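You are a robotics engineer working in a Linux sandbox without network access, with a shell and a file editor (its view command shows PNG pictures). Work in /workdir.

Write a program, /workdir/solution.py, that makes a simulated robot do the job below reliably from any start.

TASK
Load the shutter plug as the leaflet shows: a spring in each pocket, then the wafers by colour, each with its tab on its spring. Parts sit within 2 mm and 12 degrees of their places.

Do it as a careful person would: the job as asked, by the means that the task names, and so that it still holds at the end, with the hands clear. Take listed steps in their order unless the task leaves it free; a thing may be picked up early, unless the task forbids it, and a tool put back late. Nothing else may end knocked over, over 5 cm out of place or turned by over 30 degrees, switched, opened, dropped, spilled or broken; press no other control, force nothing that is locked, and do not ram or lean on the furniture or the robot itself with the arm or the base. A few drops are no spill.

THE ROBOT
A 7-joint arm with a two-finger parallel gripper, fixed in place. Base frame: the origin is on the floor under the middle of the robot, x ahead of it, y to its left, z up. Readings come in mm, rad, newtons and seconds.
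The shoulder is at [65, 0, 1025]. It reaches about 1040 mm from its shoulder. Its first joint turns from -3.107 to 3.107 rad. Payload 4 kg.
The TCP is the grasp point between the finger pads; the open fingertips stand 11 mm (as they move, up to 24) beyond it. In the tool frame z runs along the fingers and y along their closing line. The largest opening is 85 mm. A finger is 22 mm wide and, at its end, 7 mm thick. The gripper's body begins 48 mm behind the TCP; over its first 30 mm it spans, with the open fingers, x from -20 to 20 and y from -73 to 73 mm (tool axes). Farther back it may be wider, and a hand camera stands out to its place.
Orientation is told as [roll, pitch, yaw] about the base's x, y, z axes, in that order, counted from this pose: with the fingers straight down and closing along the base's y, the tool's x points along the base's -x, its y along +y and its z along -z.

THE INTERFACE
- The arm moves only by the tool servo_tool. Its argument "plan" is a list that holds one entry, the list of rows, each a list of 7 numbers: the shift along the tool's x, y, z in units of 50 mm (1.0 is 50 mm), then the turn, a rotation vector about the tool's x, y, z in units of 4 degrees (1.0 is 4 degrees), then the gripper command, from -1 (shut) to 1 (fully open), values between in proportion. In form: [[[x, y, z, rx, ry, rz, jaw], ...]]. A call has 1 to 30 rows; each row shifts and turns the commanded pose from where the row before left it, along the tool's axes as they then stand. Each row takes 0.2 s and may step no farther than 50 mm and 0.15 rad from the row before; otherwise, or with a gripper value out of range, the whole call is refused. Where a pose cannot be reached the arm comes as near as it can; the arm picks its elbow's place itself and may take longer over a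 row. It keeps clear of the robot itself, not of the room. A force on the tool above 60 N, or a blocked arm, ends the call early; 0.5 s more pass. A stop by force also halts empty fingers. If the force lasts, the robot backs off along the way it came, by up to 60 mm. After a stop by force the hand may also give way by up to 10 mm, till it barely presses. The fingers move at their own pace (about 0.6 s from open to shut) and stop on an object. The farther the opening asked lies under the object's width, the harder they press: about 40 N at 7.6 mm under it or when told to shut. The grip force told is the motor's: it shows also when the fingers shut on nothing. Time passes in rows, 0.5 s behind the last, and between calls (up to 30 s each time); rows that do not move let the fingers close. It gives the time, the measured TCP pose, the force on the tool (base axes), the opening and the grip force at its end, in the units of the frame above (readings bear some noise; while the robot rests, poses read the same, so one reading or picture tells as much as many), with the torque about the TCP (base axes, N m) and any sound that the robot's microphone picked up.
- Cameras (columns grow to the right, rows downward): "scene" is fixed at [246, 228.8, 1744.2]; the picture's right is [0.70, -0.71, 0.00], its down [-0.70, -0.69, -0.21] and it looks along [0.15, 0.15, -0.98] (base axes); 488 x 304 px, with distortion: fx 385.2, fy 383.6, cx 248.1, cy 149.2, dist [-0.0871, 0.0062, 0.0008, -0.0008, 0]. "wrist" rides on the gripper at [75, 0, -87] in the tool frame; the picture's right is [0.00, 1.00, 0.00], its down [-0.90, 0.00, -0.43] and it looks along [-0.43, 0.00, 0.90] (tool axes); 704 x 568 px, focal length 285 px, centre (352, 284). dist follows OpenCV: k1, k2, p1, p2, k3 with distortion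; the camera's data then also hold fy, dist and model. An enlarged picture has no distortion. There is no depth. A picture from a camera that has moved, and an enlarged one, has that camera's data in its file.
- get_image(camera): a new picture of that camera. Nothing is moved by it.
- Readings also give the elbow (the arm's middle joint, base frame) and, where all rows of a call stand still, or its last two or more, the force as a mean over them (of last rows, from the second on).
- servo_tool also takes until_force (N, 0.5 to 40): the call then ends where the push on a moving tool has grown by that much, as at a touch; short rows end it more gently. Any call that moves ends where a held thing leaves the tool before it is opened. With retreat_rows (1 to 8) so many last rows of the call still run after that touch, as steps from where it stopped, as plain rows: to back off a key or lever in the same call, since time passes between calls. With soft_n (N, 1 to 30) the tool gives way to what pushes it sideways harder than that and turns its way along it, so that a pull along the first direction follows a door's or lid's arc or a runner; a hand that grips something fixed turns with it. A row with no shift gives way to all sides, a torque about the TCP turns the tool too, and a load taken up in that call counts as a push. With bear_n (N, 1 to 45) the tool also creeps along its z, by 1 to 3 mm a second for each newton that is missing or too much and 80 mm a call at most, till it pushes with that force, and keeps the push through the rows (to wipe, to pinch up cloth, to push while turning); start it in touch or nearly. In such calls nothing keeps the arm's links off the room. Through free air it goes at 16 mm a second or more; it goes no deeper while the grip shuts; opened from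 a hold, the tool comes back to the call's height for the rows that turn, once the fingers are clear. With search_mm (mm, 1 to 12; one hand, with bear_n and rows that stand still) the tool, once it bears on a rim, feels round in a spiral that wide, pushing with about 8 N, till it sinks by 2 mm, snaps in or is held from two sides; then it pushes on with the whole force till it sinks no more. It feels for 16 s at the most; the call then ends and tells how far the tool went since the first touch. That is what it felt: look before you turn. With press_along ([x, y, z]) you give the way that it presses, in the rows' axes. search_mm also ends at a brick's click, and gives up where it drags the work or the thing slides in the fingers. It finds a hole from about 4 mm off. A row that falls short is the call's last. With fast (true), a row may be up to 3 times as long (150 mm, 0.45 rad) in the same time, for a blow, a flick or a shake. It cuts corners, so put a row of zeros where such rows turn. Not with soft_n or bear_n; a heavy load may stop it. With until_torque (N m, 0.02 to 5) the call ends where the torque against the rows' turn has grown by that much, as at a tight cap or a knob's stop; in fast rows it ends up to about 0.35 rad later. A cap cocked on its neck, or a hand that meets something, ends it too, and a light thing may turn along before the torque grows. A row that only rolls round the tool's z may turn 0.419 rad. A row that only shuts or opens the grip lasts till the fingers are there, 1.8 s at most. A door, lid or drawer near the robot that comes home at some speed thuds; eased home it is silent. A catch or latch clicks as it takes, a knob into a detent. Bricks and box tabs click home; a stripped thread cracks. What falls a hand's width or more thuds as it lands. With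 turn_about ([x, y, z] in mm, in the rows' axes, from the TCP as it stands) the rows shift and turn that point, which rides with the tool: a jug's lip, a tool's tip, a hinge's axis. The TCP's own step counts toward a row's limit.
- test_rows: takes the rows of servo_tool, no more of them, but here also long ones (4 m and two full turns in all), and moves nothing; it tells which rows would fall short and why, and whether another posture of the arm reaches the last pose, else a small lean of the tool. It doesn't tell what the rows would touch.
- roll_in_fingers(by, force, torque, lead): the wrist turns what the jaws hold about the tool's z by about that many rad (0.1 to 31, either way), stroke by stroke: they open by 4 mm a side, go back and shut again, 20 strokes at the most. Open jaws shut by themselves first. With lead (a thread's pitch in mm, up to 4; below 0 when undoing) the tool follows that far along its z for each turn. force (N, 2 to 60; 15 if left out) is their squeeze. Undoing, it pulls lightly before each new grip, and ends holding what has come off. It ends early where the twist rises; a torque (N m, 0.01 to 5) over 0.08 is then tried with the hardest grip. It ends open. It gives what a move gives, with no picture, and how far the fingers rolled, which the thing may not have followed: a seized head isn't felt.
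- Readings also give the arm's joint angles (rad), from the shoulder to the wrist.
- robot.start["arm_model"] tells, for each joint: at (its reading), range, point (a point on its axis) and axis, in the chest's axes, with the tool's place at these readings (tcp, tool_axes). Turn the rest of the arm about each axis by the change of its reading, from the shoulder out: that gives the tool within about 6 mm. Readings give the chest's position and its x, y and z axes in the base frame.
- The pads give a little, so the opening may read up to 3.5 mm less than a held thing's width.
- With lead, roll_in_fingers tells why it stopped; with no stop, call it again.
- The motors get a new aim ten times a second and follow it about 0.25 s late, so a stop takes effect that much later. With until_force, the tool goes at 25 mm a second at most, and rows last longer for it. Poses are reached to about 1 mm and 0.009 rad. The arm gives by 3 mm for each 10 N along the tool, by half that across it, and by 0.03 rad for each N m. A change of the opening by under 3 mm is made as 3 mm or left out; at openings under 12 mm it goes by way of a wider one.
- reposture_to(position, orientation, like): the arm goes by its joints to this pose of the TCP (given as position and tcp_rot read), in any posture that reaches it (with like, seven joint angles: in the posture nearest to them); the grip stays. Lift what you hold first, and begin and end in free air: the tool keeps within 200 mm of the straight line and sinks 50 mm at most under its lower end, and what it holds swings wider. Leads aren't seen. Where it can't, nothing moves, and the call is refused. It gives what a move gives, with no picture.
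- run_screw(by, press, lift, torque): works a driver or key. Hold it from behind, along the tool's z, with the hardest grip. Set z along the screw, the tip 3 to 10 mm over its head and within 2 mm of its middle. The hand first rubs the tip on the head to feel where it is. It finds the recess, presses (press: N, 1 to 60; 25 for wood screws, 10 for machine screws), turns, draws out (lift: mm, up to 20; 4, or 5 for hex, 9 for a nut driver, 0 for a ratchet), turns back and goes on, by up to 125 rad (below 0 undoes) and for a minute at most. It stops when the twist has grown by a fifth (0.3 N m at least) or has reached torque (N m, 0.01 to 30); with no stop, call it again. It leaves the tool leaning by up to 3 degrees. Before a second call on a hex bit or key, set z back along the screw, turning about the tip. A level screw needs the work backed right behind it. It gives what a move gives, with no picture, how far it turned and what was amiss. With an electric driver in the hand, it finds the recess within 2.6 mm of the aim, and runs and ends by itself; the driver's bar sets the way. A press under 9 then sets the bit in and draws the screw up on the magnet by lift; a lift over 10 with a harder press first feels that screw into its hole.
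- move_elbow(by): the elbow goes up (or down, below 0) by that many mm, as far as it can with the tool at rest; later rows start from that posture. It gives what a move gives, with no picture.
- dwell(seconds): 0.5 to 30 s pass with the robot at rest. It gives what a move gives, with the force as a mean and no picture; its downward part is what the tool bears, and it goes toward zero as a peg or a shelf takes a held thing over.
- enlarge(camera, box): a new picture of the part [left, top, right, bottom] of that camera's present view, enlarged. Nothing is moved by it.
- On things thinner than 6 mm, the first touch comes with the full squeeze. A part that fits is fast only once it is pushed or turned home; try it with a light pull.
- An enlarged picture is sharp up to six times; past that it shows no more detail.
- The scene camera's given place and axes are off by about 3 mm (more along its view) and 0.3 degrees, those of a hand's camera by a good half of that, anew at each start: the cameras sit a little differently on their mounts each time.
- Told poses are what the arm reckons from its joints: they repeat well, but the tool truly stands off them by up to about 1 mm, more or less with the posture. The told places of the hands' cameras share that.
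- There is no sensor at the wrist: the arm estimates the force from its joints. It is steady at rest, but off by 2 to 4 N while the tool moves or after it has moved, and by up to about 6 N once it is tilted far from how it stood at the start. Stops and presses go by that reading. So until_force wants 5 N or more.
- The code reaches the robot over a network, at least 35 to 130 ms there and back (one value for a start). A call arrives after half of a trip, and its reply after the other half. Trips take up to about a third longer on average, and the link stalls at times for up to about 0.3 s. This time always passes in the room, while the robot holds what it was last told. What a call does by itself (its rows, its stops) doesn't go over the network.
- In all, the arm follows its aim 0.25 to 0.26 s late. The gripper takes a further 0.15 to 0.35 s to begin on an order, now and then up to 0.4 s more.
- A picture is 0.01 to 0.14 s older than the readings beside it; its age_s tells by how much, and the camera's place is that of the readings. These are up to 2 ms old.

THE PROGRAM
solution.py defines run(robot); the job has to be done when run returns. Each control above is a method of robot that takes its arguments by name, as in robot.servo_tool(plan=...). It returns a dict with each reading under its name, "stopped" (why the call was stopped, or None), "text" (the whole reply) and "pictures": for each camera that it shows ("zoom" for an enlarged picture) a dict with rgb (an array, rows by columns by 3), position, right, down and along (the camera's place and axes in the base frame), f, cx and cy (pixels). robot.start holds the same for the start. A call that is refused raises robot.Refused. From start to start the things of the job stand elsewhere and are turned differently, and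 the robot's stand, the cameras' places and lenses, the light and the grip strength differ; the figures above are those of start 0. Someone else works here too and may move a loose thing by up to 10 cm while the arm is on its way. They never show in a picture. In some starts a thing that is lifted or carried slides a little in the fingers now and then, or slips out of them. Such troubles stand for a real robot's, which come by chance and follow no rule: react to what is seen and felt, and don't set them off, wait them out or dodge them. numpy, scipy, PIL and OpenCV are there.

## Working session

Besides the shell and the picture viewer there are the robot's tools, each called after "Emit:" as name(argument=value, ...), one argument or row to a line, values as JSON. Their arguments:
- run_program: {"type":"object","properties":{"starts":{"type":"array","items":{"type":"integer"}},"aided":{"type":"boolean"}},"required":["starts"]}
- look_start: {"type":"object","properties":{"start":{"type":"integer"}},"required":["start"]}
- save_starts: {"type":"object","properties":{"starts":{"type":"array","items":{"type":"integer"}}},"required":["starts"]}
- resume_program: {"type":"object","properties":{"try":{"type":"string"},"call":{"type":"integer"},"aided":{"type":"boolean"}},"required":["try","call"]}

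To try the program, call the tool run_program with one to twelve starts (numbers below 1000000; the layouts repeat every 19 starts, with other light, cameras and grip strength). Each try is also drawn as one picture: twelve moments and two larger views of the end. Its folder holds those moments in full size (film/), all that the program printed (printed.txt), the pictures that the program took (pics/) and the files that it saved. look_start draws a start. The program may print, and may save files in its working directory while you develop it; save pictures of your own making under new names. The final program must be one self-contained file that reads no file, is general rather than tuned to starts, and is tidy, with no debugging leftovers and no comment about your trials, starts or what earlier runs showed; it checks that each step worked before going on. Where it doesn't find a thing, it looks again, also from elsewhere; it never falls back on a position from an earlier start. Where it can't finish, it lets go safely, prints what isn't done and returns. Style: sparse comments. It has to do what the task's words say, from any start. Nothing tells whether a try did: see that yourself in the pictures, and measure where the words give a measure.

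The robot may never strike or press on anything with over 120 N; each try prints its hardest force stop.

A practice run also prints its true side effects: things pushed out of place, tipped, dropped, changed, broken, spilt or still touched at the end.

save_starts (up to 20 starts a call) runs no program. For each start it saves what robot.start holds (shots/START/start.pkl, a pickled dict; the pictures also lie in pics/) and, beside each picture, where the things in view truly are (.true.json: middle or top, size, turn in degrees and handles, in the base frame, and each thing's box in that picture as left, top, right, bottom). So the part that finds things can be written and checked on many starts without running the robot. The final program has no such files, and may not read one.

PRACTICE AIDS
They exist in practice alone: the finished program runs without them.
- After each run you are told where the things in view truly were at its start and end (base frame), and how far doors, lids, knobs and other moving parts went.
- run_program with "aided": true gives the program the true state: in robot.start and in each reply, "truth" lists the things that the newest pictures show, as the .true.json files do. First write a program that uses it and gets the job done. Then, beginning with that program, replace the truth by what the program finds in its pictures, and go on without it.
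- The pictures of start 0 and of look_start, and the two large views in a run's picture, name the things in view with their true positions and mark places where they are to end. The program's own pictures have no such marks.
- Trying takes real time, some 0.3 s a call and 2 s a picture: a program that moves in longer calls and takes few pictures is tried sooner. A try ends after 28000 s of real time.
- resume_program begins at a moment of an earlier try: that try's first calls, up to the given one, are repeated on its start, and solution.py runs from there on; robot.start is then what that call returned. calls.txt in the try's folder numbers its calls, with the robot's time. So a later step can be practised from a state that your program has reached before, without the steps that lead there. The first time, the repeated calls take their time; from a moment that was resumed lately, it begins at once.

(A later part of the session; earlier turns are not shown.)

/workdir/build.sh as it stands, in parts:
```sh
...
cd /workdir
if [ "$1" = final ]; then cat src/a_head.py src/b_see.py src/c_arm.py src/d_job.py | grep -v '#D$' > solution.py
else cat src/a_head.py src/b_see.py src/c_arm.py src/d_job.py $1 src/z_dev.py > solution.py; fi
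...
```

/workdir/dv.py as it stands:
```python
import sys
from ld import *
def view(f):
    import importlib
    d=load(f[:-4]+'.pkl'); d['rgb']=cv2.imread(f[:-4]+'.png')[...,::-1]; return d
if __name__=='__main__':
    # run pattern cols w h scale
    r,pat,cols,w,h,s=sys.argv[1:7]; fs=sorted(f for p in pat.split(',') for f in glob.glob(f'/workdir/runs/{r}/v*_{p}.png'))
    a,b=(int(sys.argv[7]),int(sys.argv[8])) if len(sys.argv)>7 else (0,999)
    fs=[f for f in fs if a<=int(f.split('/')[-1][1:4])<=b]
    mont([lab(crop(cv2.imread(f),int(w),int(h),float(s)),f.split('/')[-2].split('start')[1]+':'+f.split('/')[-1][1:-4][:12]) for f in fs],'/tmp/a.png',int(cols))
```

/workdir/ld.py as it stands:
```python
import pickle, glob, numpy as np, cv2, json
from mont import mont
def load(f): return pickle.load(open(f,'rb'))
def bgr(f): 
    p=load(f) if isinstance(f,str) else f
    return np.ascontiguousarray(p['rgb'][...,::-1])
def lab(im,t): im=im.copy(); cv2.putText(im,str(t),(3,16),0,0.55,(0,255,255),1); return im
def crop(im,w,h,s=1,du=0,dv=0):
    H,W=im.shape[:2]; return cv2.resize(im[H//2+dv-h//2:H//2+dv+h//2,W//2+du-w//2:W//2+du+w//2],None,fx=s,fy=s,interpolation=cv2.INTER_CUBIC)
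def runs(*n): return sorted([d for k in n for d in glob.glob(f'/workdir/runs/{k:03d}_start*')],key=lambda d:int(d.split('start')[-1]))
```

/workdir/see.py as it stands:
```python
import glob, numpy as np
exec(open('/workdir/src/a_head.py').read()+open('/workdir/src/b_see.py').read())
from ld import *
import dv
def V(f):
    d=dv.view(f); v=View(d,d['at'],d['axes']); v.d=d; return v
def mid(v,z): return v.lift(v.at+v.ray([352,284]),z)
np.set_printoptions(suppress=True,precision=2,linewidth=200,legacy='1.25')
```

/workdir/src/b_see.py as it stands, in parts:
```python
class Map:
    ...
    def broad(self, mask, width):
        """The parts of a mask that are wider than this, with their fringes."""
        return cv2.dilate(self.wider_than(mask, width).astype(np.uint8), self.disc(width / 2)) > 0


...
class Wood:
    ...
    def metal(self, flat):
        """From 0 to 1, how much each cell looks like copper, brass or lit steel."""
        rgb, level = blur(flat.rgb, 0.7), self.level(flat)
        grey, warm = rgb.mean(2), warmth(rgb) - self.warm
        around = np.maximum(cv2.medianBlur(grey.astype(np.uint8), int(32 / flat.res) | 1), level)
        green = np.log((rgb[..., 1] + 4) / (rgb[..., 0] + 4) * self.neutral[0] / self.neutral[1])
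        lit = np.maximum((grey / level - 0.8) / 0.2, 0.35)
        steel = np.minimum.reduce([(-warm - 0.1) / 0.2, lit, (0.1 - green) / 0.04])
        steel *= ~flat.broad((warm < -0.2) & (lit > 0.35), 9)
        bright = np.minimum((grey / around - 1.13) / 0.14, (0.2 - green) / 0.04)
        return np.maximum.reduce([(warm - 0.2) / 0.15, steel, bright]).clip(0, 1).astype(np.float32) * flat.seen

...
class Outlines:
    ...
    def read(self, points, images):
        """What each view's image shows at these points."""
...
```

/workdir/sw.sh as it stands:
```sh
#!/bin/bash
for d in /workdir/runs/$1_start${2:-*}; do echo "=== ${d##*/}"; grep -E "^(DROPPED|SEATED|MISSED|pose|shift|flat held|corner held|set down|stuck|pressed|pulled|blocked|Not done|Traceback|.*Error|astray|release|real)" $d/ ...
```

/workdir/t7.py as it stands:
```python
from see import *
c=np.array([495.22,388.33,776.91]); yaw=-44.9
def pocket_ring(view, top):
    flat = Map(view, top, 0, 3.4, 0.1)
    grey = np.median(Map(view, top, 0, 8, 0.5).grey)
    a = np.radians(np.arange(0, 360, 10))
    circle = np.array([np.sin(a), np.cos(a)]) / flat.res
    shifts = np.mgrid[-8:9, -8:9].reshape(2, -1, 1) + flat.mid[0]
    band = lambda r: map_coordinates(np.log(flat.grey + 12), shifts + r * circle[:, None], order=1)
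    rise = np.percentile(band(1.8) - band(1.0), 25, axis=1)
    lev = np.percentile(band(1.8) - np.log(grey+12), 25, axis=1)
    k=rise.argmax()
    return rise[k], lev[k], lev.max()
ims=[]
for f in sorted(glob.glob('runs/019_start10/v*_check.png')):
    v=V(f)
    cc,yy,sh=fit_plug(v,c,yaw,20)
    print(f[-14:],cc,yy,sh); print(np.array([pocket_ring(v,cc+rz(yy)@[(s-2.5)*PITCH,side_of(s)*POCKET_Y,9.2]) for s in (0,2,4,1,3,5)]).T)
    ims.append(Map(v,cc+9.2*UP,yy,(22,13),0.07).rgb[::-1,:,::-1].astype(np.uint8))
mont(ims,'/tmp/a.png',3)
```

```bash
cd /workdir; ./sw.sh 032 6; ./sw.sh 032 11
```

```text
=== 032_start6
DROPPED 0 copper [ 44.41 -19.79  16.94] 49.2
MISSED dropped on purpose [618.7 300.9 829.6] 0.0 [0.55, 0.93, 0.23, 1.10, -0.32, 1.09, 1.33]
pose [48.56  5.43  9.28] [ 0.21 -0.11  0.97] 0.80 947 brass
pose [43.5  17.83  9.2 ] [ 0.99  0.16 -0.05] 0.70 22 steel
pose [48.54  5.03  9.66] [-0.03 -0.03  1.  ] 0.89 1298 copper
shift -36.16 [ 7.24  3.44 37.36] 11.40 28.13
MISSED the fingers have no room at the wafer [ 532.9  284.3 1042.5] 14.1 [0.79, 0.62, 0.54, 1.04, -0.30, 1.53, 0.45]
release [-16.23   0.37   0.39]
pressed 0.77
SEATED 0 136.2
DROPPED 1 brass [   5.84 -126.49   22.9 ] 164.3
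MISSED dropped on purpose [515.6 256.7 836.3] 0.0 [0.56, 0.71, 0.08, 1.52, -0.06, 0.90, 1.1]
pose [  30.02 -142.89   23.28] [0.04 1.   0.03] 0.98 302 brass
pose [ 28.62 -76.01   1.4 ] [-0.04 -0.04  1.  ] 0.96 503 brass
shift 1.85 [-0.86  0.51 -1.38] 14.19 59.43
flat held 14.1 [0.57 0.38 0.28]
set down [ 0.04  0.32 -0.03]
pose [ -81.2  -126.78    1.23] [0.1 0.  1. ] 0.97 1004 brass
corner held 11.1
set down [ 0.1  -0.56  0.64]
pose [ -80.38 -126.06   11.42] [ 0.02  1.   -0.03] 0.99 443 brass
release [-9.68  0.62  0.21]
pressed 0.17
SEATED 1 340.5
DROPPED 2 steel [ 36.49 -86.04  26.23] 372.3
MISSED dropped on purpose [562.3 265.3 839.7] 0.0 [0.70, 0.82, 0.42, 1.34, -0.35, 1.04, 0.26]
pose [  29.73 -142.74   23.15] [ 0.05  1.   -0.01] 0.98 139 brass
pose [  32.46 -114.27    7.12] [1.   0.02 0.02] 0.91 139 steel
shift 12.0 [ 3.4   2.11 -3.81] 2.30 31.44
flat held 1.9 [-0.27 -0.08 -3.33]
set down [0.26 0.53 0.17]
pose [ -79.66 -125.02    9.91] [ 0.99  0.09 -0.13] 0.89 352 steel
shift 12.0 [ 0.06  0.06 -3.53] 3.73 -45.08
flat held 1.9 [ 0.61  0.03 -5.  ]
set down [0.47 0.1  1.68]
pose [ -79.12 -126.21    8.78] [0.99 0.1  0.13] 0.91 345 steel
corner held 1.9
set down [ 0.9  -0.55  0.65]
pose [ -81.   -125.37   11.86] [-0.08 -1.    0.06] 0.86 132 steel
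shift 12.0 [-0.01 -0.01 -0.72] 3.16 -45.70
flat held 1.9 [ 0.44 -0.13 -3.87]
set down [ 0.02  0.11 -0.08]
pose [ -87.2  -126.09   13.41] [ 0.98 -0.15  0.16] 0.87 209 steel
corner held 1.9
set down [-0.16  1.02 -0.03]
pose [ -87.11 -124.94   12.  ] [-0.01 -1.   -0.06] 0.90 141 steel
shift 12.0 [-0.01 -0.01 -0.83] 3.13 -44.15
astray [416.2 344.6 841.4] [450.52 327.17 797.14] [0.20, 1.61, -2.01, 1.60, -1.53, -2.01, 3.06] [0.9, 0.1, -1.9]
MISSED the arm did not get there [416.2 344.6 841.4] 14.8 [0.20, 1.61, -2.01, 1.60, -1.53, -2.01, 3.06]
astray [414.4 344.7 920.2] [ 415.65  344.93 1040.  ] [0.21, 1.46, -2.05, 1.51, -1.66, -2.05, 3.06] [1.0, -1.3, -3.6]
MISSED the arm did not get there [414.4 344.7 920.2] 14.8 [0.21, 1.46, -2.05, 1.51, -1.66, -2.05, 3.06]
astray [412.1 343.9 955. ] [ 413.47  344.5  1040.  ] [0.21, 1.37, -2.05, 1.46, -1.72, -2.05, 3.05] [1.1, -0.7, -2.2]
MISSED the arm did not get there [412.1 343.9 955. ] 14.8 [0.21, 1.37, -2.05, 1.46, -1.72, -2.05, 3.05]
astray [410.  343.5 971.3] [412.12 343.9  980.  ] [0.21, 1.33, -2.04, 1.44, -1.76, -2.05, 3.06] [0.9, 1.0, -3.1]
MISSED the arm did not get there [410.  343.5 971.3] 14.8 [0.21, 1.33, -2.04, 1.44, -1.76, -2.05, 3.06]
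astray [408.3 343.4 987.2] [409.95 343.49 996.3 ] [0.21, 1.30, -2.04, 1.43, -1.77, -2.05, 3.05] [0.8, -0.9, -1.0]
MISSED the arm did not get there [408.3 343.4 987.2] 14.8 [0.21, 1.30, -2.04, 1.43, -1.77, -2.05, 3.05]
astray [ 405.7  342.6 1003.5] [ 408.25  343.37 1012.21] [0.21, 1.25, -2.03, 1.40, -1.81, -2.05, 3.06] [-0.3, 0.3, -1.2]
MISSED the arm did not get there [ 405.7  342.6 1003.5] 14.8 [0.21, 1.25, -2.03, 1.40, -1.81, -2.05, 3.06]
astray [ 405.2  342.9 1011.3] [ 405.73  342.58 1028.51] [0.21, 1.24, -2.03, 1.39, -1.82, -2.05, 3.06] [0.5, -0.7, -2.8]
MISSED the arm did not get there [ 405.2  342.9 1011.3] 14.8 [0.21, 1.24, -2.03, 1.39, -1.82, -2.05, 3.06]
astray [ 403.6  342.  1018.3] [ 405.23  342.88 1036.31] [0.21, 1.22, -2.04, 1.38, -1.83, -2.05, 3.05] [0.1, -1.2, -1.6]
MISSED the arm did not get there [ 403.6  342.  1018.3] 14.8 [0.21, 1.22, -2.04, 1.38, -1.83, -2.05, 3.05]
astray [ 402.   342.5 1026.3] [ 403.55  342.02 1043.31] [0.21, 1.20, -2.02, 1.37, -1.85, -2.04, 3.06] [1.9, 0.0, -2.0]
MISSED the arm did not get there [ 402.   342.5 1026.3] 14.8 [0.21, 1.20, -2.02, 1.37, -1.85, -2.04, 3.06]
astray [ 400.5  342.  1034.3] [ 401.95  342.52 1051.31] [0.21, 1.18, -2.02, 1.36, -1.86, -2.05, 3.05] [0.9, -0.8, -1.3]
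MISSED the arm did not get there [ 400.5  342.  1034.3] 14.8 [0.21, 1.18, -2.02, 1.36, -1.86, -2.05, 3.05]
astray [ 399.   341.8 1042.1] [ 400.5   342.   1059.32] [0.21, 1.16, -2.02, 1.35, -1.87, -2.05, 3.05] [2.6, -0.1, -2.8]
MISSED the arm did not get there [ 399.   341.8 1042.1] 14.8 [0.21, 1.16, -2.02, 1.35, -1.87, -2.05, 3.05]
astray [ 397.6  341.  1050.2] [ 398.98  341.75 1067.12] [0.20, 1.14, -2.02, 1.34, -1.89, -2.04, 3.06] [1.2, 0.2, -3.2]
MISSED the arm did not get there [ 397.6  341.  1050.2] 14.8 [0.20, 1.14, -2.02, 1.34, -1.89, -2.04, 3.06]
astray [ 396.5  341.2 1057.1] [ 397.62  341.   1075.22] [0.21, 1.13, -2.02, 1.32, -1.89, -2.05, 3.06] [1.5, -1.2, -2.8]
MISSED the arm did not get there [ 396.5  341.2 1057.1] 14.8 [0.21, 1.13, -2.02, 1.32, -1.89, -2.05, 3.06]
Not done: not all wafers are in
astray [ 394.2  340.5 1067. ] [ 396.5   341.2  1157.09] [0.21, 1.11, -2.02, 1.31, -1.90, -2.06, 3.05] [2.6, -1.0, -2.1]
real time 453.88
=== 032_start11
DROPPED 0 copper [ 41.66 -33.31  24.68] 61.4
MISSED dropped on purpose [429.4 333.6 838.2] 0.0 [1.00, 0.69, 0.43, 1.63, -0.35, 0.89, 0.73]
pose [ 42.36 -69.7    1.16] [0.03 0.   1.  ] 0.96 694 copper
shift 2.03 [ 0.75  0.68 -1.17] 14.19 -47.43
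flat held 14.1 [ 0.51  0.75 -0.02]
set down [ 0.76  0.76 -0.02]
pose [  -0.1  -124.29    1.54] [ 0.01 -0.02  1.  ] 0.94 1104 copper
corner held 11.1
set down [ 0.95 -0.32 -0.96]
pose [   0.27 -125.31   11.37] [-0.01  1.   -0.02] 0.99 395 copper
release [-16.11   0.73   1.55]
pressed 0.47
SEATED 0 203.5
DROPPED 1 brass [ 122.24 -166.36   16.19] 241.5
MISSED dropped on purpose [391.9 178.2 828.5] 0.0 [0.95, 0.54, 0.74, 2.12, -0.75, 0.7, 1.74]
pose [ 150.42 -163.45   23.59] [0.02 1.   0.01] 0.97 274 brass
pose [ 151.32 -163.41   25.49] [-0.18 -0.97 -0.14] 0.63 68 steel
pose [  79.2  -104.9     5.54] [ 1.   -0.03 -0.02] 0.98 314 brass
shift 12.0 [-0.01  0.   -4.02] 2.23 258.29
flat held 1.9 [ 0.28 -0.04 -2.12]
set down [-0.24  0.02 -0.52]
pose [  19.77 -109.76    7.24] [ 1.   -0.07 -0.04] 0.96 566 brass
corner held 1.9
set down [ 0.7  -0.07 -0.92]
pose [ 17.59 -97.93   1.19] [ 0.05 -0.02  1.  ] 0.96 399 brass
shift 2.14 [-5.76 -5.56 -1.21] 11.39 46.77
flat held 11.1 [ 0.47  0.71 -0.22]
set down [ 0.46 -0.06 -0.1 ]
pose [  21.17 -111.49    1.22] [ 0.09 -0.02  1.  ] 0.96 1102 brass
corner held 11.1
set down [ 0.78 -0.06 -0.72]
pose [   7.35 -110.75    1.23] [ 0.04 -0.03  1.  ] 0.96 652 steel
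pose [   7.48 -110.92    1.31] [ 0.06 -0.01  1.  ] 0.96 913 brass
shift 2.14 [ 0.7   0.73 -1.33] 14.18 -43.74
flat held 14.1 [-0.15  0.16 -0.12]
set down [ 0.22 -0.   -0.12]
pose [ -60.11 -126.01    1.39] [ 0.08 -0.05  1.  ] 0.96 984 brass
corner held 11.1
set down [0.52 0.08 0.17]
pose [ -73.31 -126.05    1.31] [ 0.07 -0.02  1.  ] 0.96 574 brass
corner held 11.1
set down [ 0.79 -0.1   0.49]
pose [ -72.38 -125.86    1.04] [ 0.04 -0.03  1.  ] 0.96 546 brass
corner held 11.1
set down [0.55 0.05 0.01]
pose [ -72.82 -125.74    1.5 ] [ 0.05 -0.05  1.  ] 0.96 631 brass
corner held 11.1
set down [0.14 0.08 0.12]
pose [ -61.81 -125.8    10.92] [-0.    1.    0.02] 0.99 463 brass
release [-10.     0.07   2.3 ]
stuck 3.27
stuck 3.47
stuck 3.47
pressed 4.87
pulled 1.9 -2.12
set down [ 0.13  0.37 -3.82]
SEATED 1 838.8
pose [ 39.15 -22.31   6.89] [0.94 0.23 0.25] 0.62 442 steel
pose [-45.19 -21.72  10.63] [-0.24 -0.96  0.17] 0.62 453 steel
pose [  0.94 -80.73  11.04] [ 0.02  1.   -0.02] 0.99 537 brass
pose [-48.88 -24.26  10.92] [-0.16 -0.96 -0.22] 0.66 25 steel
DROPPED 2 steel [ 188.07 -154.6    23.23] 892.1
MISSED dropped on purpose [446.7 140.3 836.5] 0.0 [-0.38, 0.77, -1.02, 1.95, 0.80, 0.82, 0.32]
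pose [ 199.77 -136.97   23.25] [ 0.15  0.99 -0.06] 0.87 68 steel
pose [ 150.03 -162.96   22.91] [ 0.23  0.97 -0.03] 0.92 269 brass
pose [ 223.19 -211.55    6.06] [ 1.   -0.01  0.  ] 0.85 141 steel
shift 12.0 [ 0.   -0.   -3.95] 2.01 261.17
flat held 1.9 [ 0.28 -0.51 -2.71]
set down [ 0.38  0.66 -0.32]
pose [   0.3  -139.64    8.25] [0.98 0.12 0.12] 0.91 378 steel
corner held 1.9
set down [ 1.47 -0.91 -1.4 ]
pose [   0.36 -140.13   11.49] [-0.06 -1.    0.07] 0.87 154 steel
shift 12.0 [-0.01 -0.01 -0.75] 3.38 -43.57
flat held 1.9 [-0.14  0.31 -3.67]
astray [318.3 298.5 868.5] [311.67 302.36 784.6 ] [0.19, 0.99, -1.50, 2.53, 1.85, 1.42, -2.21] [-2.2, -0.6, 2.3]
MISSED the arm did not get there [318.3 298.5 868.5] 1.9 [0.19, 0.99, -1.50, 2.53, 1.85, 1.42, -2.21]
set down [-0.48 -0.2   0.24]
pose [  -0.01 -141.07   11.12] [-0.03 -1.   -0.06] 0.86 151 steel
shift 12.0 [-0.01 -0.01 -0.8 ] 3.23 -44.99
flat held 1.9 [-0.04  0.31 -4.56]
set down [ 0.04  0.   -0.42]
pose [ -63.04 -125.27    9.92] [0.99 0.08 0.1 ] 0.90 317 steel
corner held 1.9
set down [ 0.75 -0.26  0.74]
pose [ -62.51 -125.31   10.77] [ 0.04 -1.    0.06] 0.88 164 steel
shift 12.0 [-0.01 -0.01 -0.8 ] 3.20 -44.41
astray [281.3 349.1 841. ] [291.51 344.7  796.31] [0.36, 1.64, -2.04, 1.89, -1.66, -2.04, 3.05] [-0.8, 0.4, 2.9]
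MISSED the arm did not get there [281.3 349.1 841. ] 14.8 [0.36, 1.64, -2.04, 1.89, -1.66, -2.04, 3.05]
astray [279.8 348.7 920.1] [ 281.76  349.17 1040.  ] [0.36, 1.45, -2.09, 1.79, -1.82, -2.04, 3.06] [-0.1, -1.7, 0.0]
MISSED the arm did not get there [279.8 348.7 920.1] 14.8 [0.36, 1.45, -2.09, 1.79, -1.82, -2.04, 3.06]
astray [277.1 347.8 954.3] [ 278.01  348.21 1039.98] [0.36, 1.37, -2.12, 1.74, -1.88, -2.06, 3.06] [-0.2, -1.7, -1.7]
MISSED the arm did not get there [277.1 347.8 954.3] 14.8 [0.36, 1.37, -2.12, 1.74, -1.88, -2.06, 3.06]
astray [275.8 347.4 970.4] [277.15 347.77 979.3 ] [0.36, 1.33, -2.11, 1.72, -1.91, -2.05, 3.06] [-2.0, -0.7, -0.8]
MISSED the arm did not get there [275.8 347.4 970.4] 14.8 [0.36, 1.33, -2.11, 1.72, -1.91, -2.05, 3.06]
astray [273.3 347.1 986.5] [275.76 347.37 995.4 ] [0.36, 1.29, -2.12, 1.70, -1.93, -2.05, 3.06] [-1.9, -2.4, 0.6]
MISSED the arm did not get there [273.3 347.1 986.5] 14.8 [0.36, 1.29, -2.12, 1.70, -1.93, -2.05, 3.06]
astray [271.7 346.1 996.2] [ 273.29  347.03 1011.5 ] [0.36, 1.27, -2.13, 1.68, -1.95, -2.06, 3.05] [0.1, -0.7, -0.9]
MISSED the arm did not get there [271.7 346.1 996.2] 14.8 [0.36, 1.27, -2.13, 1.68, -1.95, -2.06, 3.05]
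astray [ 270.7  345.9 1003.5] [ 271.73  346.06 1021.2 ] [0.36, 1.25, -2.12, 1.67, -1.97, -2.05, 3.06] [-2.7, -0.7, 0.0]
MISSED the arm did not get there [ 270.7  345.9 1003.5] 14.8 [0.36, 1.25, -2.12, 1.67, -1.97, -2.05, 3.06]
astray [ 269.   345.6 1011.7] [ 270.75  345.87 1028.5 ] [0.36, 1.23, -2.13, 1.66, -1.98, -2.05, 3.05] [-0.5, -2.9, -1.0]
MISSED the arm did not get there [ 269.   345.6 1011.7] 14.8 [0.36, 1.23, -2.13, 1.66, -1.98, -2.05, 3.05]
astray [ 267.7  345.  1018.8] [ 269.03  345.56 1036.71] [0.36, 1.22, -2.13, 1.65, -1.99, -2.06, 3.06] [-0.2, -0.9, -2.8]
MISSED the arm did not get there [ 267.7  345.  1018.8] 14.8 [0.36, 1.22, -2.13, 1.65, -1.99, -2.06, 3.06]
astray [ 266.3  344.5 1026.9] [ 267.73  344.96 1043.81] [0.35, 1.19, -2.12, 1.63, -2.01, -2.05, 3.06] [-1.4, -1.3, 0.4]
MISSED the arm did not get there [ 266.3  344.5 1026.9] 14.8 [0.35, 1.19, -2.12, 1.63, -2.01, -2.05, 3.06]
astray [ 264.7  343.9 1034.2] [ 266.31  344.48 1051.91] [0.35, 1.17, -2.13, 1.63, -2.01, -2.05, 3.06] [-1.3, -0.7, -1.5]
MISSED the arm did not get there [ 264.7  343.9 1034.2] 14.8 [0.35, 1.17, -2.13, 1.63, -2.01, -2.05, 3.06]
astray [ 263.3  343.4 1042.1] [ 264.71  343.93 1059.22] [0.35, 1.16, -2.14, 1.62, -2.03, -2.05, 3.05] [-1.7, -1.8, -1.6]
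MISSED the arm did not get there [ 263.3  343.4 1042.1] 14.8 [0.35, 1.16, -2.14, 1.62, -2.03, -2.05, 3.05]
Not done: not all wafers are in
astray [ 262.5  343.3 1047.2] [ 263.3   343.4  1142.07] [0.35, 1.15, -2.14, 1.61, -2.03, -2.06, 3.06] [0.3, -2.3, -1.4]
real time 860.47
```

```bash
cd /workdir && ./sw.sh 032 1 | grep -v "^set down\|^flat held\|^corner held" | awk '!(/^pose/ && $(NF-2)<0.72)' | cut -c1-110 | head -120
```

```text
=== 032_start1
DROPPED 0 copper [ 33.35 -21.77  19.49] 50.5
MISSED dropped on purpose [467.6 381.4 832. ] 0.0 [0.87, 0.79, 0.23, 1.38, -0.20, 0.98, 0.99]
pose [ 37.13 -73.4    1.14] [-0.04  0.04  1.  ] 0.95 333 copper
shift 2.04 [ 0.57 -0.83 -1.13] 14.20 34.51
pose [  60.82 -138.61    0.89] [0.   0.01 1.  ] 0.96 948 copper
pose [  61.06 -138.62   11.35] [-0.01  1.   -0.01] 0.99 412 copper
release [-16.38   0.33   1.67]
stuck 3.92
stuck 3.82
stuck 3.92
pressed 4.02
pulled 1.9 -0.07
SEATED 0 282.0
pose [123.37 -82.13  22.83] [ 0.04  1.   -0.  ] 0.98 268 brass
pose [  60.52 -138.53   10.77] [ 0.41  0.91 -0.02] 0.98 540 copper
DROPPED 1 brass [ 44.1  -23.74  16.76] 326.1
MISSED dropped on purpose [474.8 372.7 828.8] 0.0 [0.86, 0.79, 0.23, 1.39, -0.20, 0.97, 1.1]
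pose [ 30.26 -67.5    1.08] [-0.03  0.02  1.  ] 0.95 460 brass
shift 1.96 [ 0.63 -0.79 -1.07] 14.20 -141.50
MISSED stopped in row 8: the held thing left the tool; the commanded pose is now the measured one [405.1 339.6
pose [-18.85 -68.54   7.87] [-0.99  0.16 -0.05] 0.96 620 brass
shift 12.0 [-0.01 -0.01 -4.62] 2.67 -55.35
pose [   0.54 -170.09    7.27] [-0.97  0.24  0.03] 0.99 555 brass
pose [  -0.23 -156.59    1.29] [-0.05 -0.01 -1.  ] 0.95 385 brass
shift 1.89 [-0.71  0.72 -1.27] 14.18 224.84
pose [   0.91 -169.26    1.41] [-0.04 -0.02 -1.  ] 0.96 986 brass
pose [ -12.47 -168.54    1.58] [-0.08  0.01 -1.  ] 0.94 577 brass
pose [   0.88 -168.76   11.1 ] [-0.02  1.    0.02] 0.99 447 brass
release [-9.78 -0.41  1.43]
stuck 3.22
stuck 3.22
stuck 3.12
pressed 3.42
pulled 1.9 -1.77
SEATED 1 739.6
pose [  60.74 -139.18   11.62] [ 0.38  0.92 -0.02] 0.99 515 copper
pose [ -16.11 -168.95    7.14] [-0.98  0.19  0.02] 0.99 593 brass
DROPPED 2 steel [ 84.07 -45.42  17.17] 787.8
MISSED dropped on purpose [488.4 329.3 831.5] 0.0 [0.90, 0.78, 0.42, 1.47, -0.36, 0.96, 1.44]
pose [ 84.72 -45.08  13.47] [ 0.12  0.99 -0.03] 0.86 92 steel
shift 5.59 [-0.01 -0.    5.31] 2.72 -77.08
pose [-118.88 -183.88   13.66] [ 0.29  0.96 -0.04] 0.77 70 steel
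shift 12.0 [-0.01 -0.01 -1.07] 2.79 -56.55
MISSED stopped in row 17: the held thing left the tool; the commanded pose is now the measured one [244.  378.
pose [-117.68 -182.98   11.89] [0.08 1.   0.03] 0.86 55 steel
MISSED stopped in row 1: the held thing left the tool; the commanded pose is now the measured one [251.  380.2
pose [-107.   -190.93    2.14] [-0.16 -0.    0.99] 0.96 869 steel
shift 1.93 [-0.87 -0.5  -2.08] 14.02 -60.01
pose [-159.9  -185.33    1.7 ] [0.1  0.03 0.99] 0.97 1150 steel
pose [-171.77 -185.23    1.98] [ 0.08 -0.03  1.  ] 0.96 687 steel
pose [-173.49 -185.3     1.77] [ 0.07 -0.01  1.  ] 0.97 592 steel
pose [-160.22 -184.26   11.94] [-0.05  1.   -0.  ] 0.92 52 steel
MISSED stopped in row 4: the held thing left the tool; the commanded pose is now the measured one [220.7 404.6
pose [-148.73 -182.37    1.88] [ 0.04 -0.05 -1.  ] 0.97 829 steel
shift 2.54 [-2.25  3.46 -1.47] 14.21 -42.80
pose [  99.6  -183.68    1.76] [ 0.08 -0.03 -1.  ] 0.97 1093 steel
pose [ 100.16 -184.18   12.28] [-0.06  1.    0.01] 0.95 63 steel
release [-3.36  0.59  2.58]
pressed 0.42
SEATED 2 1306.0
DROPPED 3 steel [ 13.2  -72.9   20.75] 1341.0
MISSED dropped on purpose [416.6 359.2 833. ] 0.0 [0.88, 0.69, 0.16, 1.59, -0.14, 0.86, 0.55]
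pose [-17.23 -43.05   2.49] [-0.15 -0.01 -0.99] 0.96 617 steel
shift 1.34 [-11.41  -3.73  -0.49] 21.99 18.93
pose [ -16.9  -168.6     7.35] [ 0.98 -0.21  0.04] 0.98 542 brass
pose [-16.21 -43.02   2.52] [-0.2  -0.03 -0.98] 0.96 970 steel
shift 1.85 [-11.38  -3.83  -0.49] 21.99 19.36
MISSED the fingers do not hold the wafer [407.2 401.2 767.8] 27.4 [0.80, 0.84, -0.08, 1.53, 0.08, 0.76, 2.55]
pose [-17.26 -43.67   1.83] [ 0.16 -0.04 -0.99] 0.96 971 steel
shift 1.86 [-11.38  -3.81  -1.89] 21.98 19.39
MISSED stopped in row 4: the held thing left the tool; the commanded pose is now the measured one [405.4 400.3
pose [-18.88 -43.4    2.25] [-0.14  0.04 -0.99] 0.97 661 steel
shift 1.91 [-11.43  -3.67  -0.83] 21.98 18.66
MISSED stopped in row 4: the held thing left the tool; the commanded pose is now the measured one [403.8 402.6
pose [-20.78 -43.19   2.1 ] [ 0.12 -0.05 -0.99] 0.97 971 steel
shift 2.15 [-11.49  -3.48  -2.14] 21.96 17.73
MISSED the fingers do not hold the wafer [403.4 404.6 767. ] 26.3 [0.87, 0.84, 0.01, 1.54, -0.01, 0.75, 2.59]
pose [-21.45 -43.15   2.14] [ 0.1  -0.06 -0.99] 0.96 983 steel
shift 2.13 [-11.49  -3.46  -2.09] 21.96 17.66
MISSED the fingers do not hold the wafer [403.  405.1 768.2] 27.4 [0.90, 0.84, 0.05, 1.54, -0.05, 0.76, 2.62]
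pose [-21.34 -43.65   2.17] [ 0.14 -0.06 -0.99] 0.96 1011 steel
shift 2.10 [-11.44  -3.62  -2.21] 21.96 -161.52
MISSED the fingers do not hold the wafer [402.9 405.  767.6] 26.6 [1.27, 0.94, 0.71, 1.56, -0.73, 0.92, 0.01]
pose [-21.67 -43.53   1.75] [ 0.12 -0.05 -0.99] 0.96 973 steel
shift 1.82 [-11.48  -3.49  -1.79] 21.97 -162.18
MISSED the fingers do not hold the wafer [402.2 405.9 767.8] 26.6 [0.99, 0.84, 0.20, 1.54, -0.21, 0.76, -0.38]
pose [-22.46 -43.13   2.8 ] [-0.16 -0.02 -0.99] 0.96 1001 steel
shift 1.62 [-11.47  -3.52  -0.6 ] 21.99 17.86
MISSED stopped in row 4: the held thing left the tool; the commanded pose is now the measured one [401.8 405.8
pose [-24.19 -42.93   1.81] [ 0.13 -0.05 -0.99] 0.97 971 steel
shift 1.84 [-11.46  -3.58  -1.85] 21.97 -161.75
MISSED the fingers do not hold the wafer [400.8 406.9 768. ] 26.6 [1.02, 0.85, 0.25, 1.54, -0.27, 0.78, -0.33]
pose [-23.   -43.88   2.24] [-0.18 -0.   -0.98] 0.96 946 steel
shift 1.31 [-11.4   -3.76  -0.34] 21.99 19.10
MISSED the fingers do not hold the wafer [401.6 405.3 767.8] 26.6 [0.66, 0.87, -0.34, 1.53, 0.37, 0.79, 2.31]
pose [-23.49 -44.22   2.1 ] [-0.12 -0.02 -0.99] 0.96 907 steel
shift 1.51 [-11.38  -3.81  -0.69] 21.99 19.32
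MISSED the fingers do not hold the wafer [401.  405.7 768.5] 27.4 [0.69, 0.86, -0.3, 1.53, 0.31, 0.78, 2.36]
pose [-23.37 -45.13   2.43] [-0.16 -0.02 -0.99] 0.96 970 steel
shift 1.68 [-11.38  -3.8   -0.59] 21.99 -160.76
MISSED the fingers do not hold the wafer [399.2 404.  767.8] 26.3 [1.09, 0.85, 0.37, 1.56, -0.39, 0.79, -0.21]
pose [-24.06 -45.33   2.15] [-0.18 -0.   -0.98] 0.96 925 steel
shift 1.28 [-11.39  -3.77  -0.31] 21.99 -160.85
MISSED the fingers do not hold the wafer [399.8 405.4 767.7] 26.6 [1.10, 0.86, 0.39, 1.55, -0.41, 0.80, -0.20]
Not done: not all wafers are in
real time 1238.39
```

```bash
cd /workdir && ./sw.sh 032 5 | grep -v "^set down\|^flat held\|^corner held" | awk '!(/^pose/ && $(NF-2)<0.72)' | cut -c1-110 | head -100
```

```text
=== 032_start5
DROPPED 0 copper [199.71 -54.03  18.35] 44.9
MISSED dropped on purpose [661.8 279.3 831. ] 0.0 [0.54, 0.96, 0.21, 1.02, -0.16, 1.06, -0.25]
pose [169.03 -56.61  23.58] [ 0.16  0.98 -0.05] 0.89 69 steel
pose [221.37 -36.83  23.53] [ 0.04  1.   -0.05] 0.98 273 copper
pose [258.63 -71.93   1.55] [-0.02 -0.01 -1.  ] 0.86 445 copper
shift 2.00 [-0.82 -0.6  -1.22] 14.19 -53.94
pose [   1.21 -109.22    1.72] [-0.07 -0.02 -1.  ] 0.95 963 copper
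MISSED stopped in row 6: the held thing left the tool; the commanded pose is now the measured one [477.7 393.4
pose [   0.97 -112.16    1.3 ] [-0.12  0.02 -0.99] 0.95 686 copper
shift 1.49 [-3.45  2.25 -1.25] 14.12 -47.23
pose [ -60.18 -109.66    1.5 ] [-0.1   0.05 -0.99] 0.96 1044 copper
MISSED stopped in row 6: the held thing left the tool; the commanded pose is now the measured one [444.7 424.3
pose [ -61.19 -103.02    1.73] [-0.13 -0.   -0.99] 0.94 949 copper
shift 1.74 [-0.87 -0.49 -1.68] 14.08 -60.56
pose [  -0.09 -170.79    1.17] [ 0.09 -0.02 -1.  ] 0.95 1046 copper
MISSED stopped in row 5: the held thing left the tool; the commanded pose is now the measured one [457.3 326.3
pose [   0.4  -173.02    1.16] [ 0.07 -0.01 -1.  ] 0.95 688 copper
shift 1.96 [ 0.73  0.7  -1.19] 14.18 133.85
pose [   0.51 -110.38    1.32] [-0.09  0.02 -1.  ] 0.96 1018 copper
pose [   1.53 -110.78   11.33] [0.02 1.   0.01] 0.99 451 copper
release [-16.    0.2   1. ]
pressed -0.31
SEATED 0 501.1
DROPPED 1 brass [ 83.41 -36.38  21.74] 538.3
MISSED dropped on purpose [594.7 368.  835.7] 0.0 [0.73, 0.93, 0.33, 1.09, -0.35, 1.06, 0.61]
pose [64.29  4.5   1.57] [-0.11 -0.02 -0.99] 0.96 533 brass
shift 1.77 [ 5.38 -5.92 -1.53] 21.99 -49.01
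blocked at [-9.32  0.63  8.08]
release [-10.05  -0.63   1.99]
stuck 3.48
stuck 3.58
stuck 3.48
pressed 4.38
pulled 1.9 -2.31
SEATED 1 747.9
pose [ -16.76 -110.85    7.53] [-0.99  0.15  0.05] 0.99 646 brass
DROPPED 2 steel [139.95 -74.1   20.64] 781.0
MISSED dropped on purpose [613.5 304.5 835. ] 0.0 [0.63, 0.96, 0.31, 1.03, -0.27, 1.18, 1.37]
pose [133.91 -83.52  20.63] [-0.14  0.05  0.99] 0.98 911 steel
shift 1.81 [-0.15  0.98 -1.58] 14.15 8.48
pose [   1.11 -170.46    1.66] [-0.14  0.03  0.99] 0.97 1093 steel
pose [  12.42 -170.69    1.63] [-0.11 -0.02  0.99] 0.98 685 steel
pose [   0.52 -170.53   11.8 ] [0.08 1.   0.02] 0.87 56 steel
release [-3.14 -0.07  2.67]
stuck 3.08
stuck 2.98
pressed 1.38
SEATED 2 994.5
DROPPED 3 steel [ 15.49 -67.97  26.87] 1034.5
MISSED dropped on purpose [530.7 395.1 841. ] 0.0 [0.66, 0.90, -0.06, 1.10, 0.05, 1.13, 1.09]
pose [ 22.62 -57.48   2.  ] [-0.06 -0.01  1.  ] 0.98 648 steel
shift 1.99 [ 0.26 -0.97 -1.45] 14.18 15.04
pose [  -0.61 -169.9     1.85] [-0.12  0.05  0.99] 0.97 1159 steel
MISSED stopped in row 7: the held thing left the tool; the commanded pose is now the measured one [457.8 328.2
pose [  -1.27 -171.29    1.79] [-0.11  0.04  0.99] 0.98 740 steel
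shift 2.13 [-0.62 -0.78 -1.75] 14.17 -38.82
pose [ -79.1  -111.55    1.77] [0.1  0.   0.99] 0.97 1194 steel
pose [ -91.74 -110.11    1.56] [0.11 0.03 0.99] 0.98 750 steel
pose [ -79.12 -111.07   12.27] [-0.06  1.   -0.  ] 0.95 75 steel
blocked at [3.31 0.85 9.74]
blocked at [ 2.71 -0.13  9.35]
blocked at [ 2.99  1.71 10.16]
blocked at [ 2.6   1.56 10.04]
blocked at [3.58 0.5  9.85]
release [ 3.35 -0.78  2.14]
pressed 0.28
SEATED 3 1422.4
real time 951.17
```

```bash
cd /workdir && python3 dv.py '032_start*' wrel,wcheck 8 400 460 0.58; for s in 1 11 14 5 6 9; do echo -n "$s: "; grep -E "^(release|pressed)" runs/032_start$s/log.txt | sed -E 's/([0-9]\.[0-9])[0-9]+/\1/g' | tr '\n' ' '; echo; done
```

```text
1: release [-16.3   0.3   1.6] pressed 4.0 release [-9.7 -0.4  1.4] pressed 3.4 release [-3.3  0.5  2.5] pressed 0.4 
11: release [-16.1   0.7   1.5] pressed 0.4 release [-10.     0.0   2.3 ] pressed 4.8 
14: release [-16.1  -0.5   1.1] pressed 1.0 release [-9.3 -0.2  0.7 ] pressed 0.0 release [-3.0 -0.4  1.9] pressed 0.1 
5: release [-16.    0.2   1. ] pressed -0.3 release [-10.0  -0.6   1.9] pressed 4.3 release [-3.1 -0.0  2.6] pressed 1.3 release [ 3.3 -0.7  2.1] pressed 0.2 
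6: release [-16.2   0.3   0.3] pressed 0.7 release [-9.6  0.6  0.2] pressed 0.1 
9: release [-16.1  -0.0   1.2 ] pressed 0.7 release [-9.7 -0.7  1.8] pressed 3.9 
```

View /tmp/a.png

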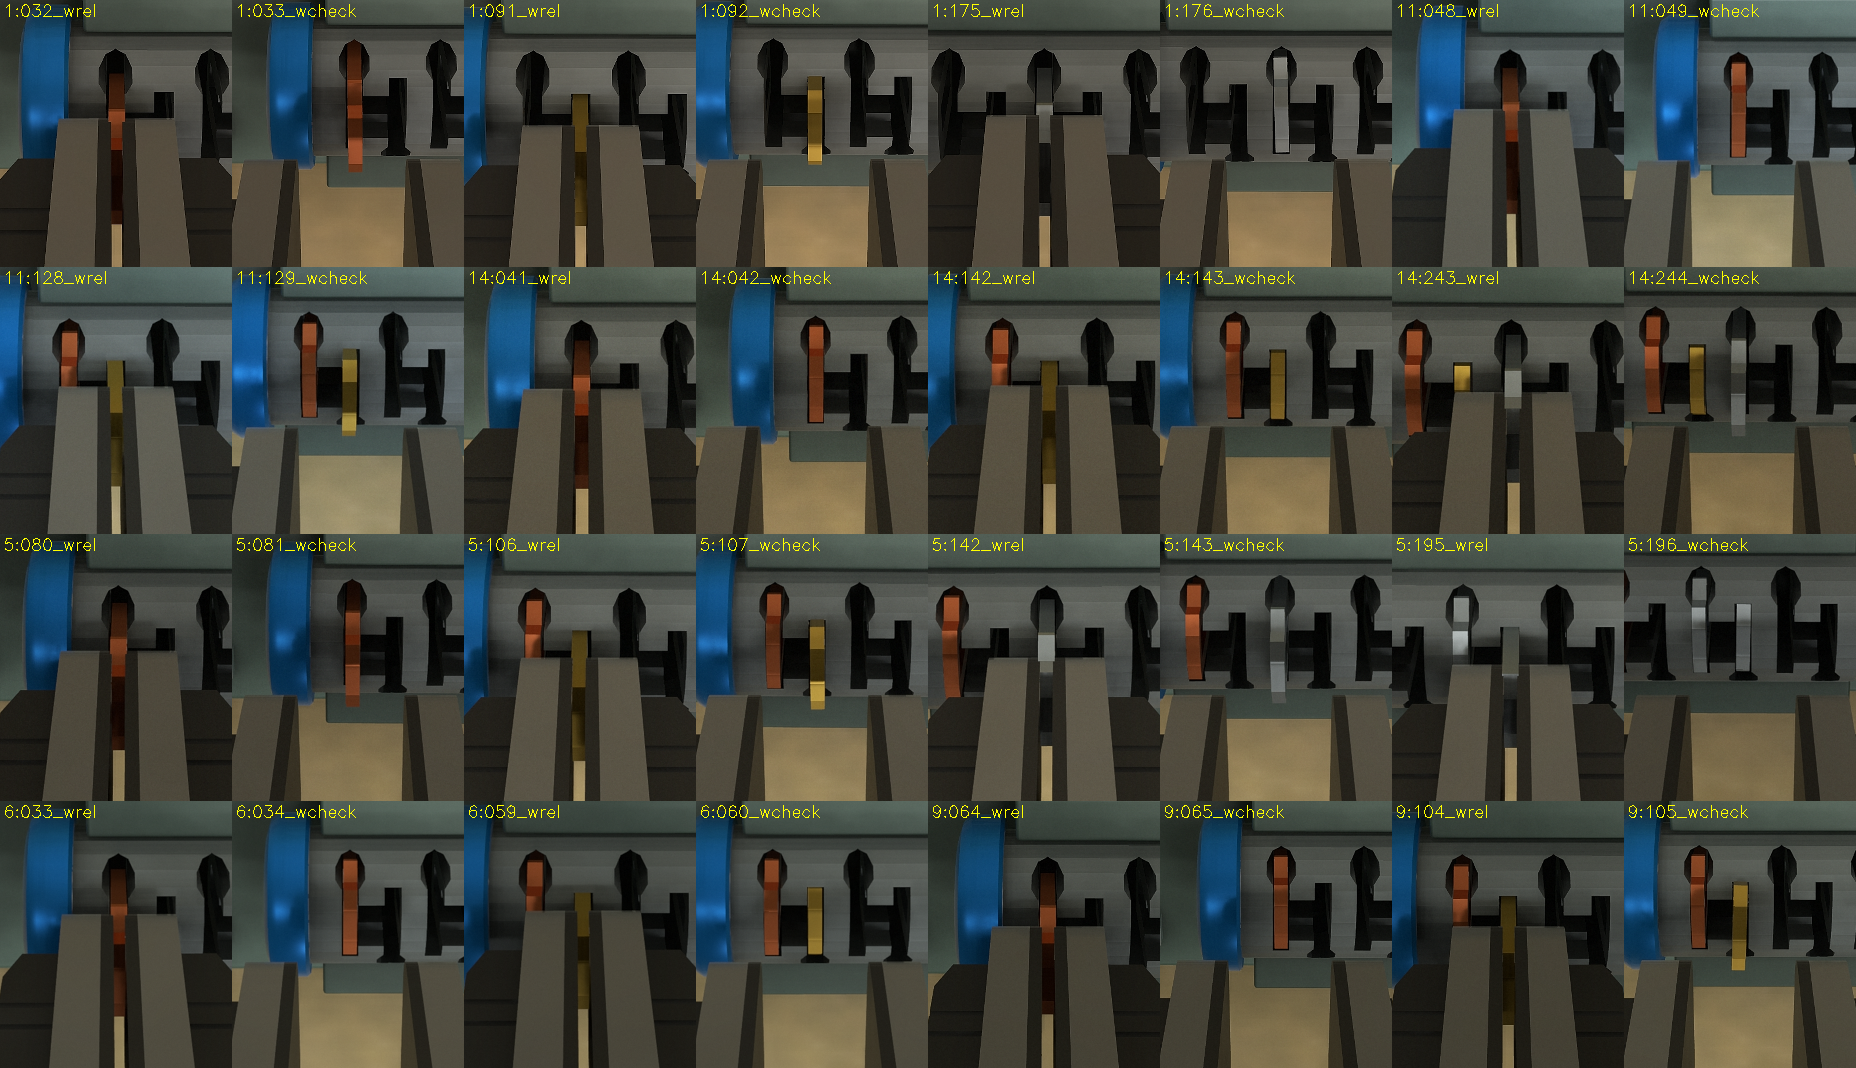

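```bash
cd /workdir && python3 - <<'E'
s=open('src/b_see.py').read()
old=s[s.index("        lit = np.maximum((grey / level - 0.8)"):s.index("        bright = np.minimum(")]
new='''        lit = np.maximum((grey / level - 0.8) / 0.2, np.where(flat.broad(warm < -0.2, 9), 0.35, 1))
        steel = np.minimum.reduce([(-warm - 0.1) / 0.2, lit, (0.1 - green) / 0.04])
        steel *= ~flat.broad((warm < -0.2) & (lit > 0.35), 9)
'''
s=s.replace(old,new)
open('src/b_see.py','w').write(s)
E
grep -B3 "steel$" runs/032_start6/log.txt | grep three | awk 'NR%3==1' | tr '\n' ' '; R='032_start6' python3 -c "exec(open('/tmp/t7.py').read())"; cp /tmp/a.png /tmp/b.png; python3 dv.py 032_start6 three,corner,down 9 300 300 0.7 72 125
```

```text
      [v016_three t=59.2]       [v070_three t=383.2]       [v076_three t=449.4]       [v081_three t=505.9]       [v088_three t=555.5]       [v093_three t=614.8]       [v100_three t=663.5] runs/032_start6/v015_three.png [48.5  5.5  9.2] [-0.17 -0.08 -0.98] 0.82 1036 brass
runs/032_start6/v018_three.png [48.5  5.   9.5] [ 0.02 -0.04  1.  ] 0.9 1544 copper
runs/032_start6/v039_three.png [  30.3 -142.8   23.5] [0.34 0.94 0.03] 0.88 362 brass
runs/032_start6/v042_three.png [ 28.8 -76.    1.6] [-0.04 -0.08  1.  ] 0.97 511 brass
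runs/032_start6/v048_three.png [ -80.9 -126.6    1.4] [ 0.09 -0.04  1.  ] 0.96 1026 brass
runs/032_start6/v055_three.png [ -80.2 -126.1   11.4] [ 0.02  1.   -0.03] 1.0 506 brass
runs/032_start6/v068_three.png [  32.8 -114.3    7.4] [1.   0.01 0.03] 0.95 311 steel
runs/032_start6/v074_three.png [ -79.8 -125.1   10.2] [-0.98 -0.16  0.09] 0.95 578 steel
runs/032_start6/v079_three.png [ -78.9 -126.1    9.4] [-0.95 -0.29 -0.08] 0.95 610 steel
runs/032_start6/v086_three.png [ -79.8 -125.8   11.6] [ 0.17  0.99 -0.03] 0.84 275 steel
runs/032_start6/v091_three.png [ -86.4 -126.4    9.3] [-0.99  0.1  -0.06] 0.93 546 steel
runs/032_start6/v098_three.png [ -86.7 -125.2   11.7] [-0.01 -1.   -0.06] 0.92 244 steel
```

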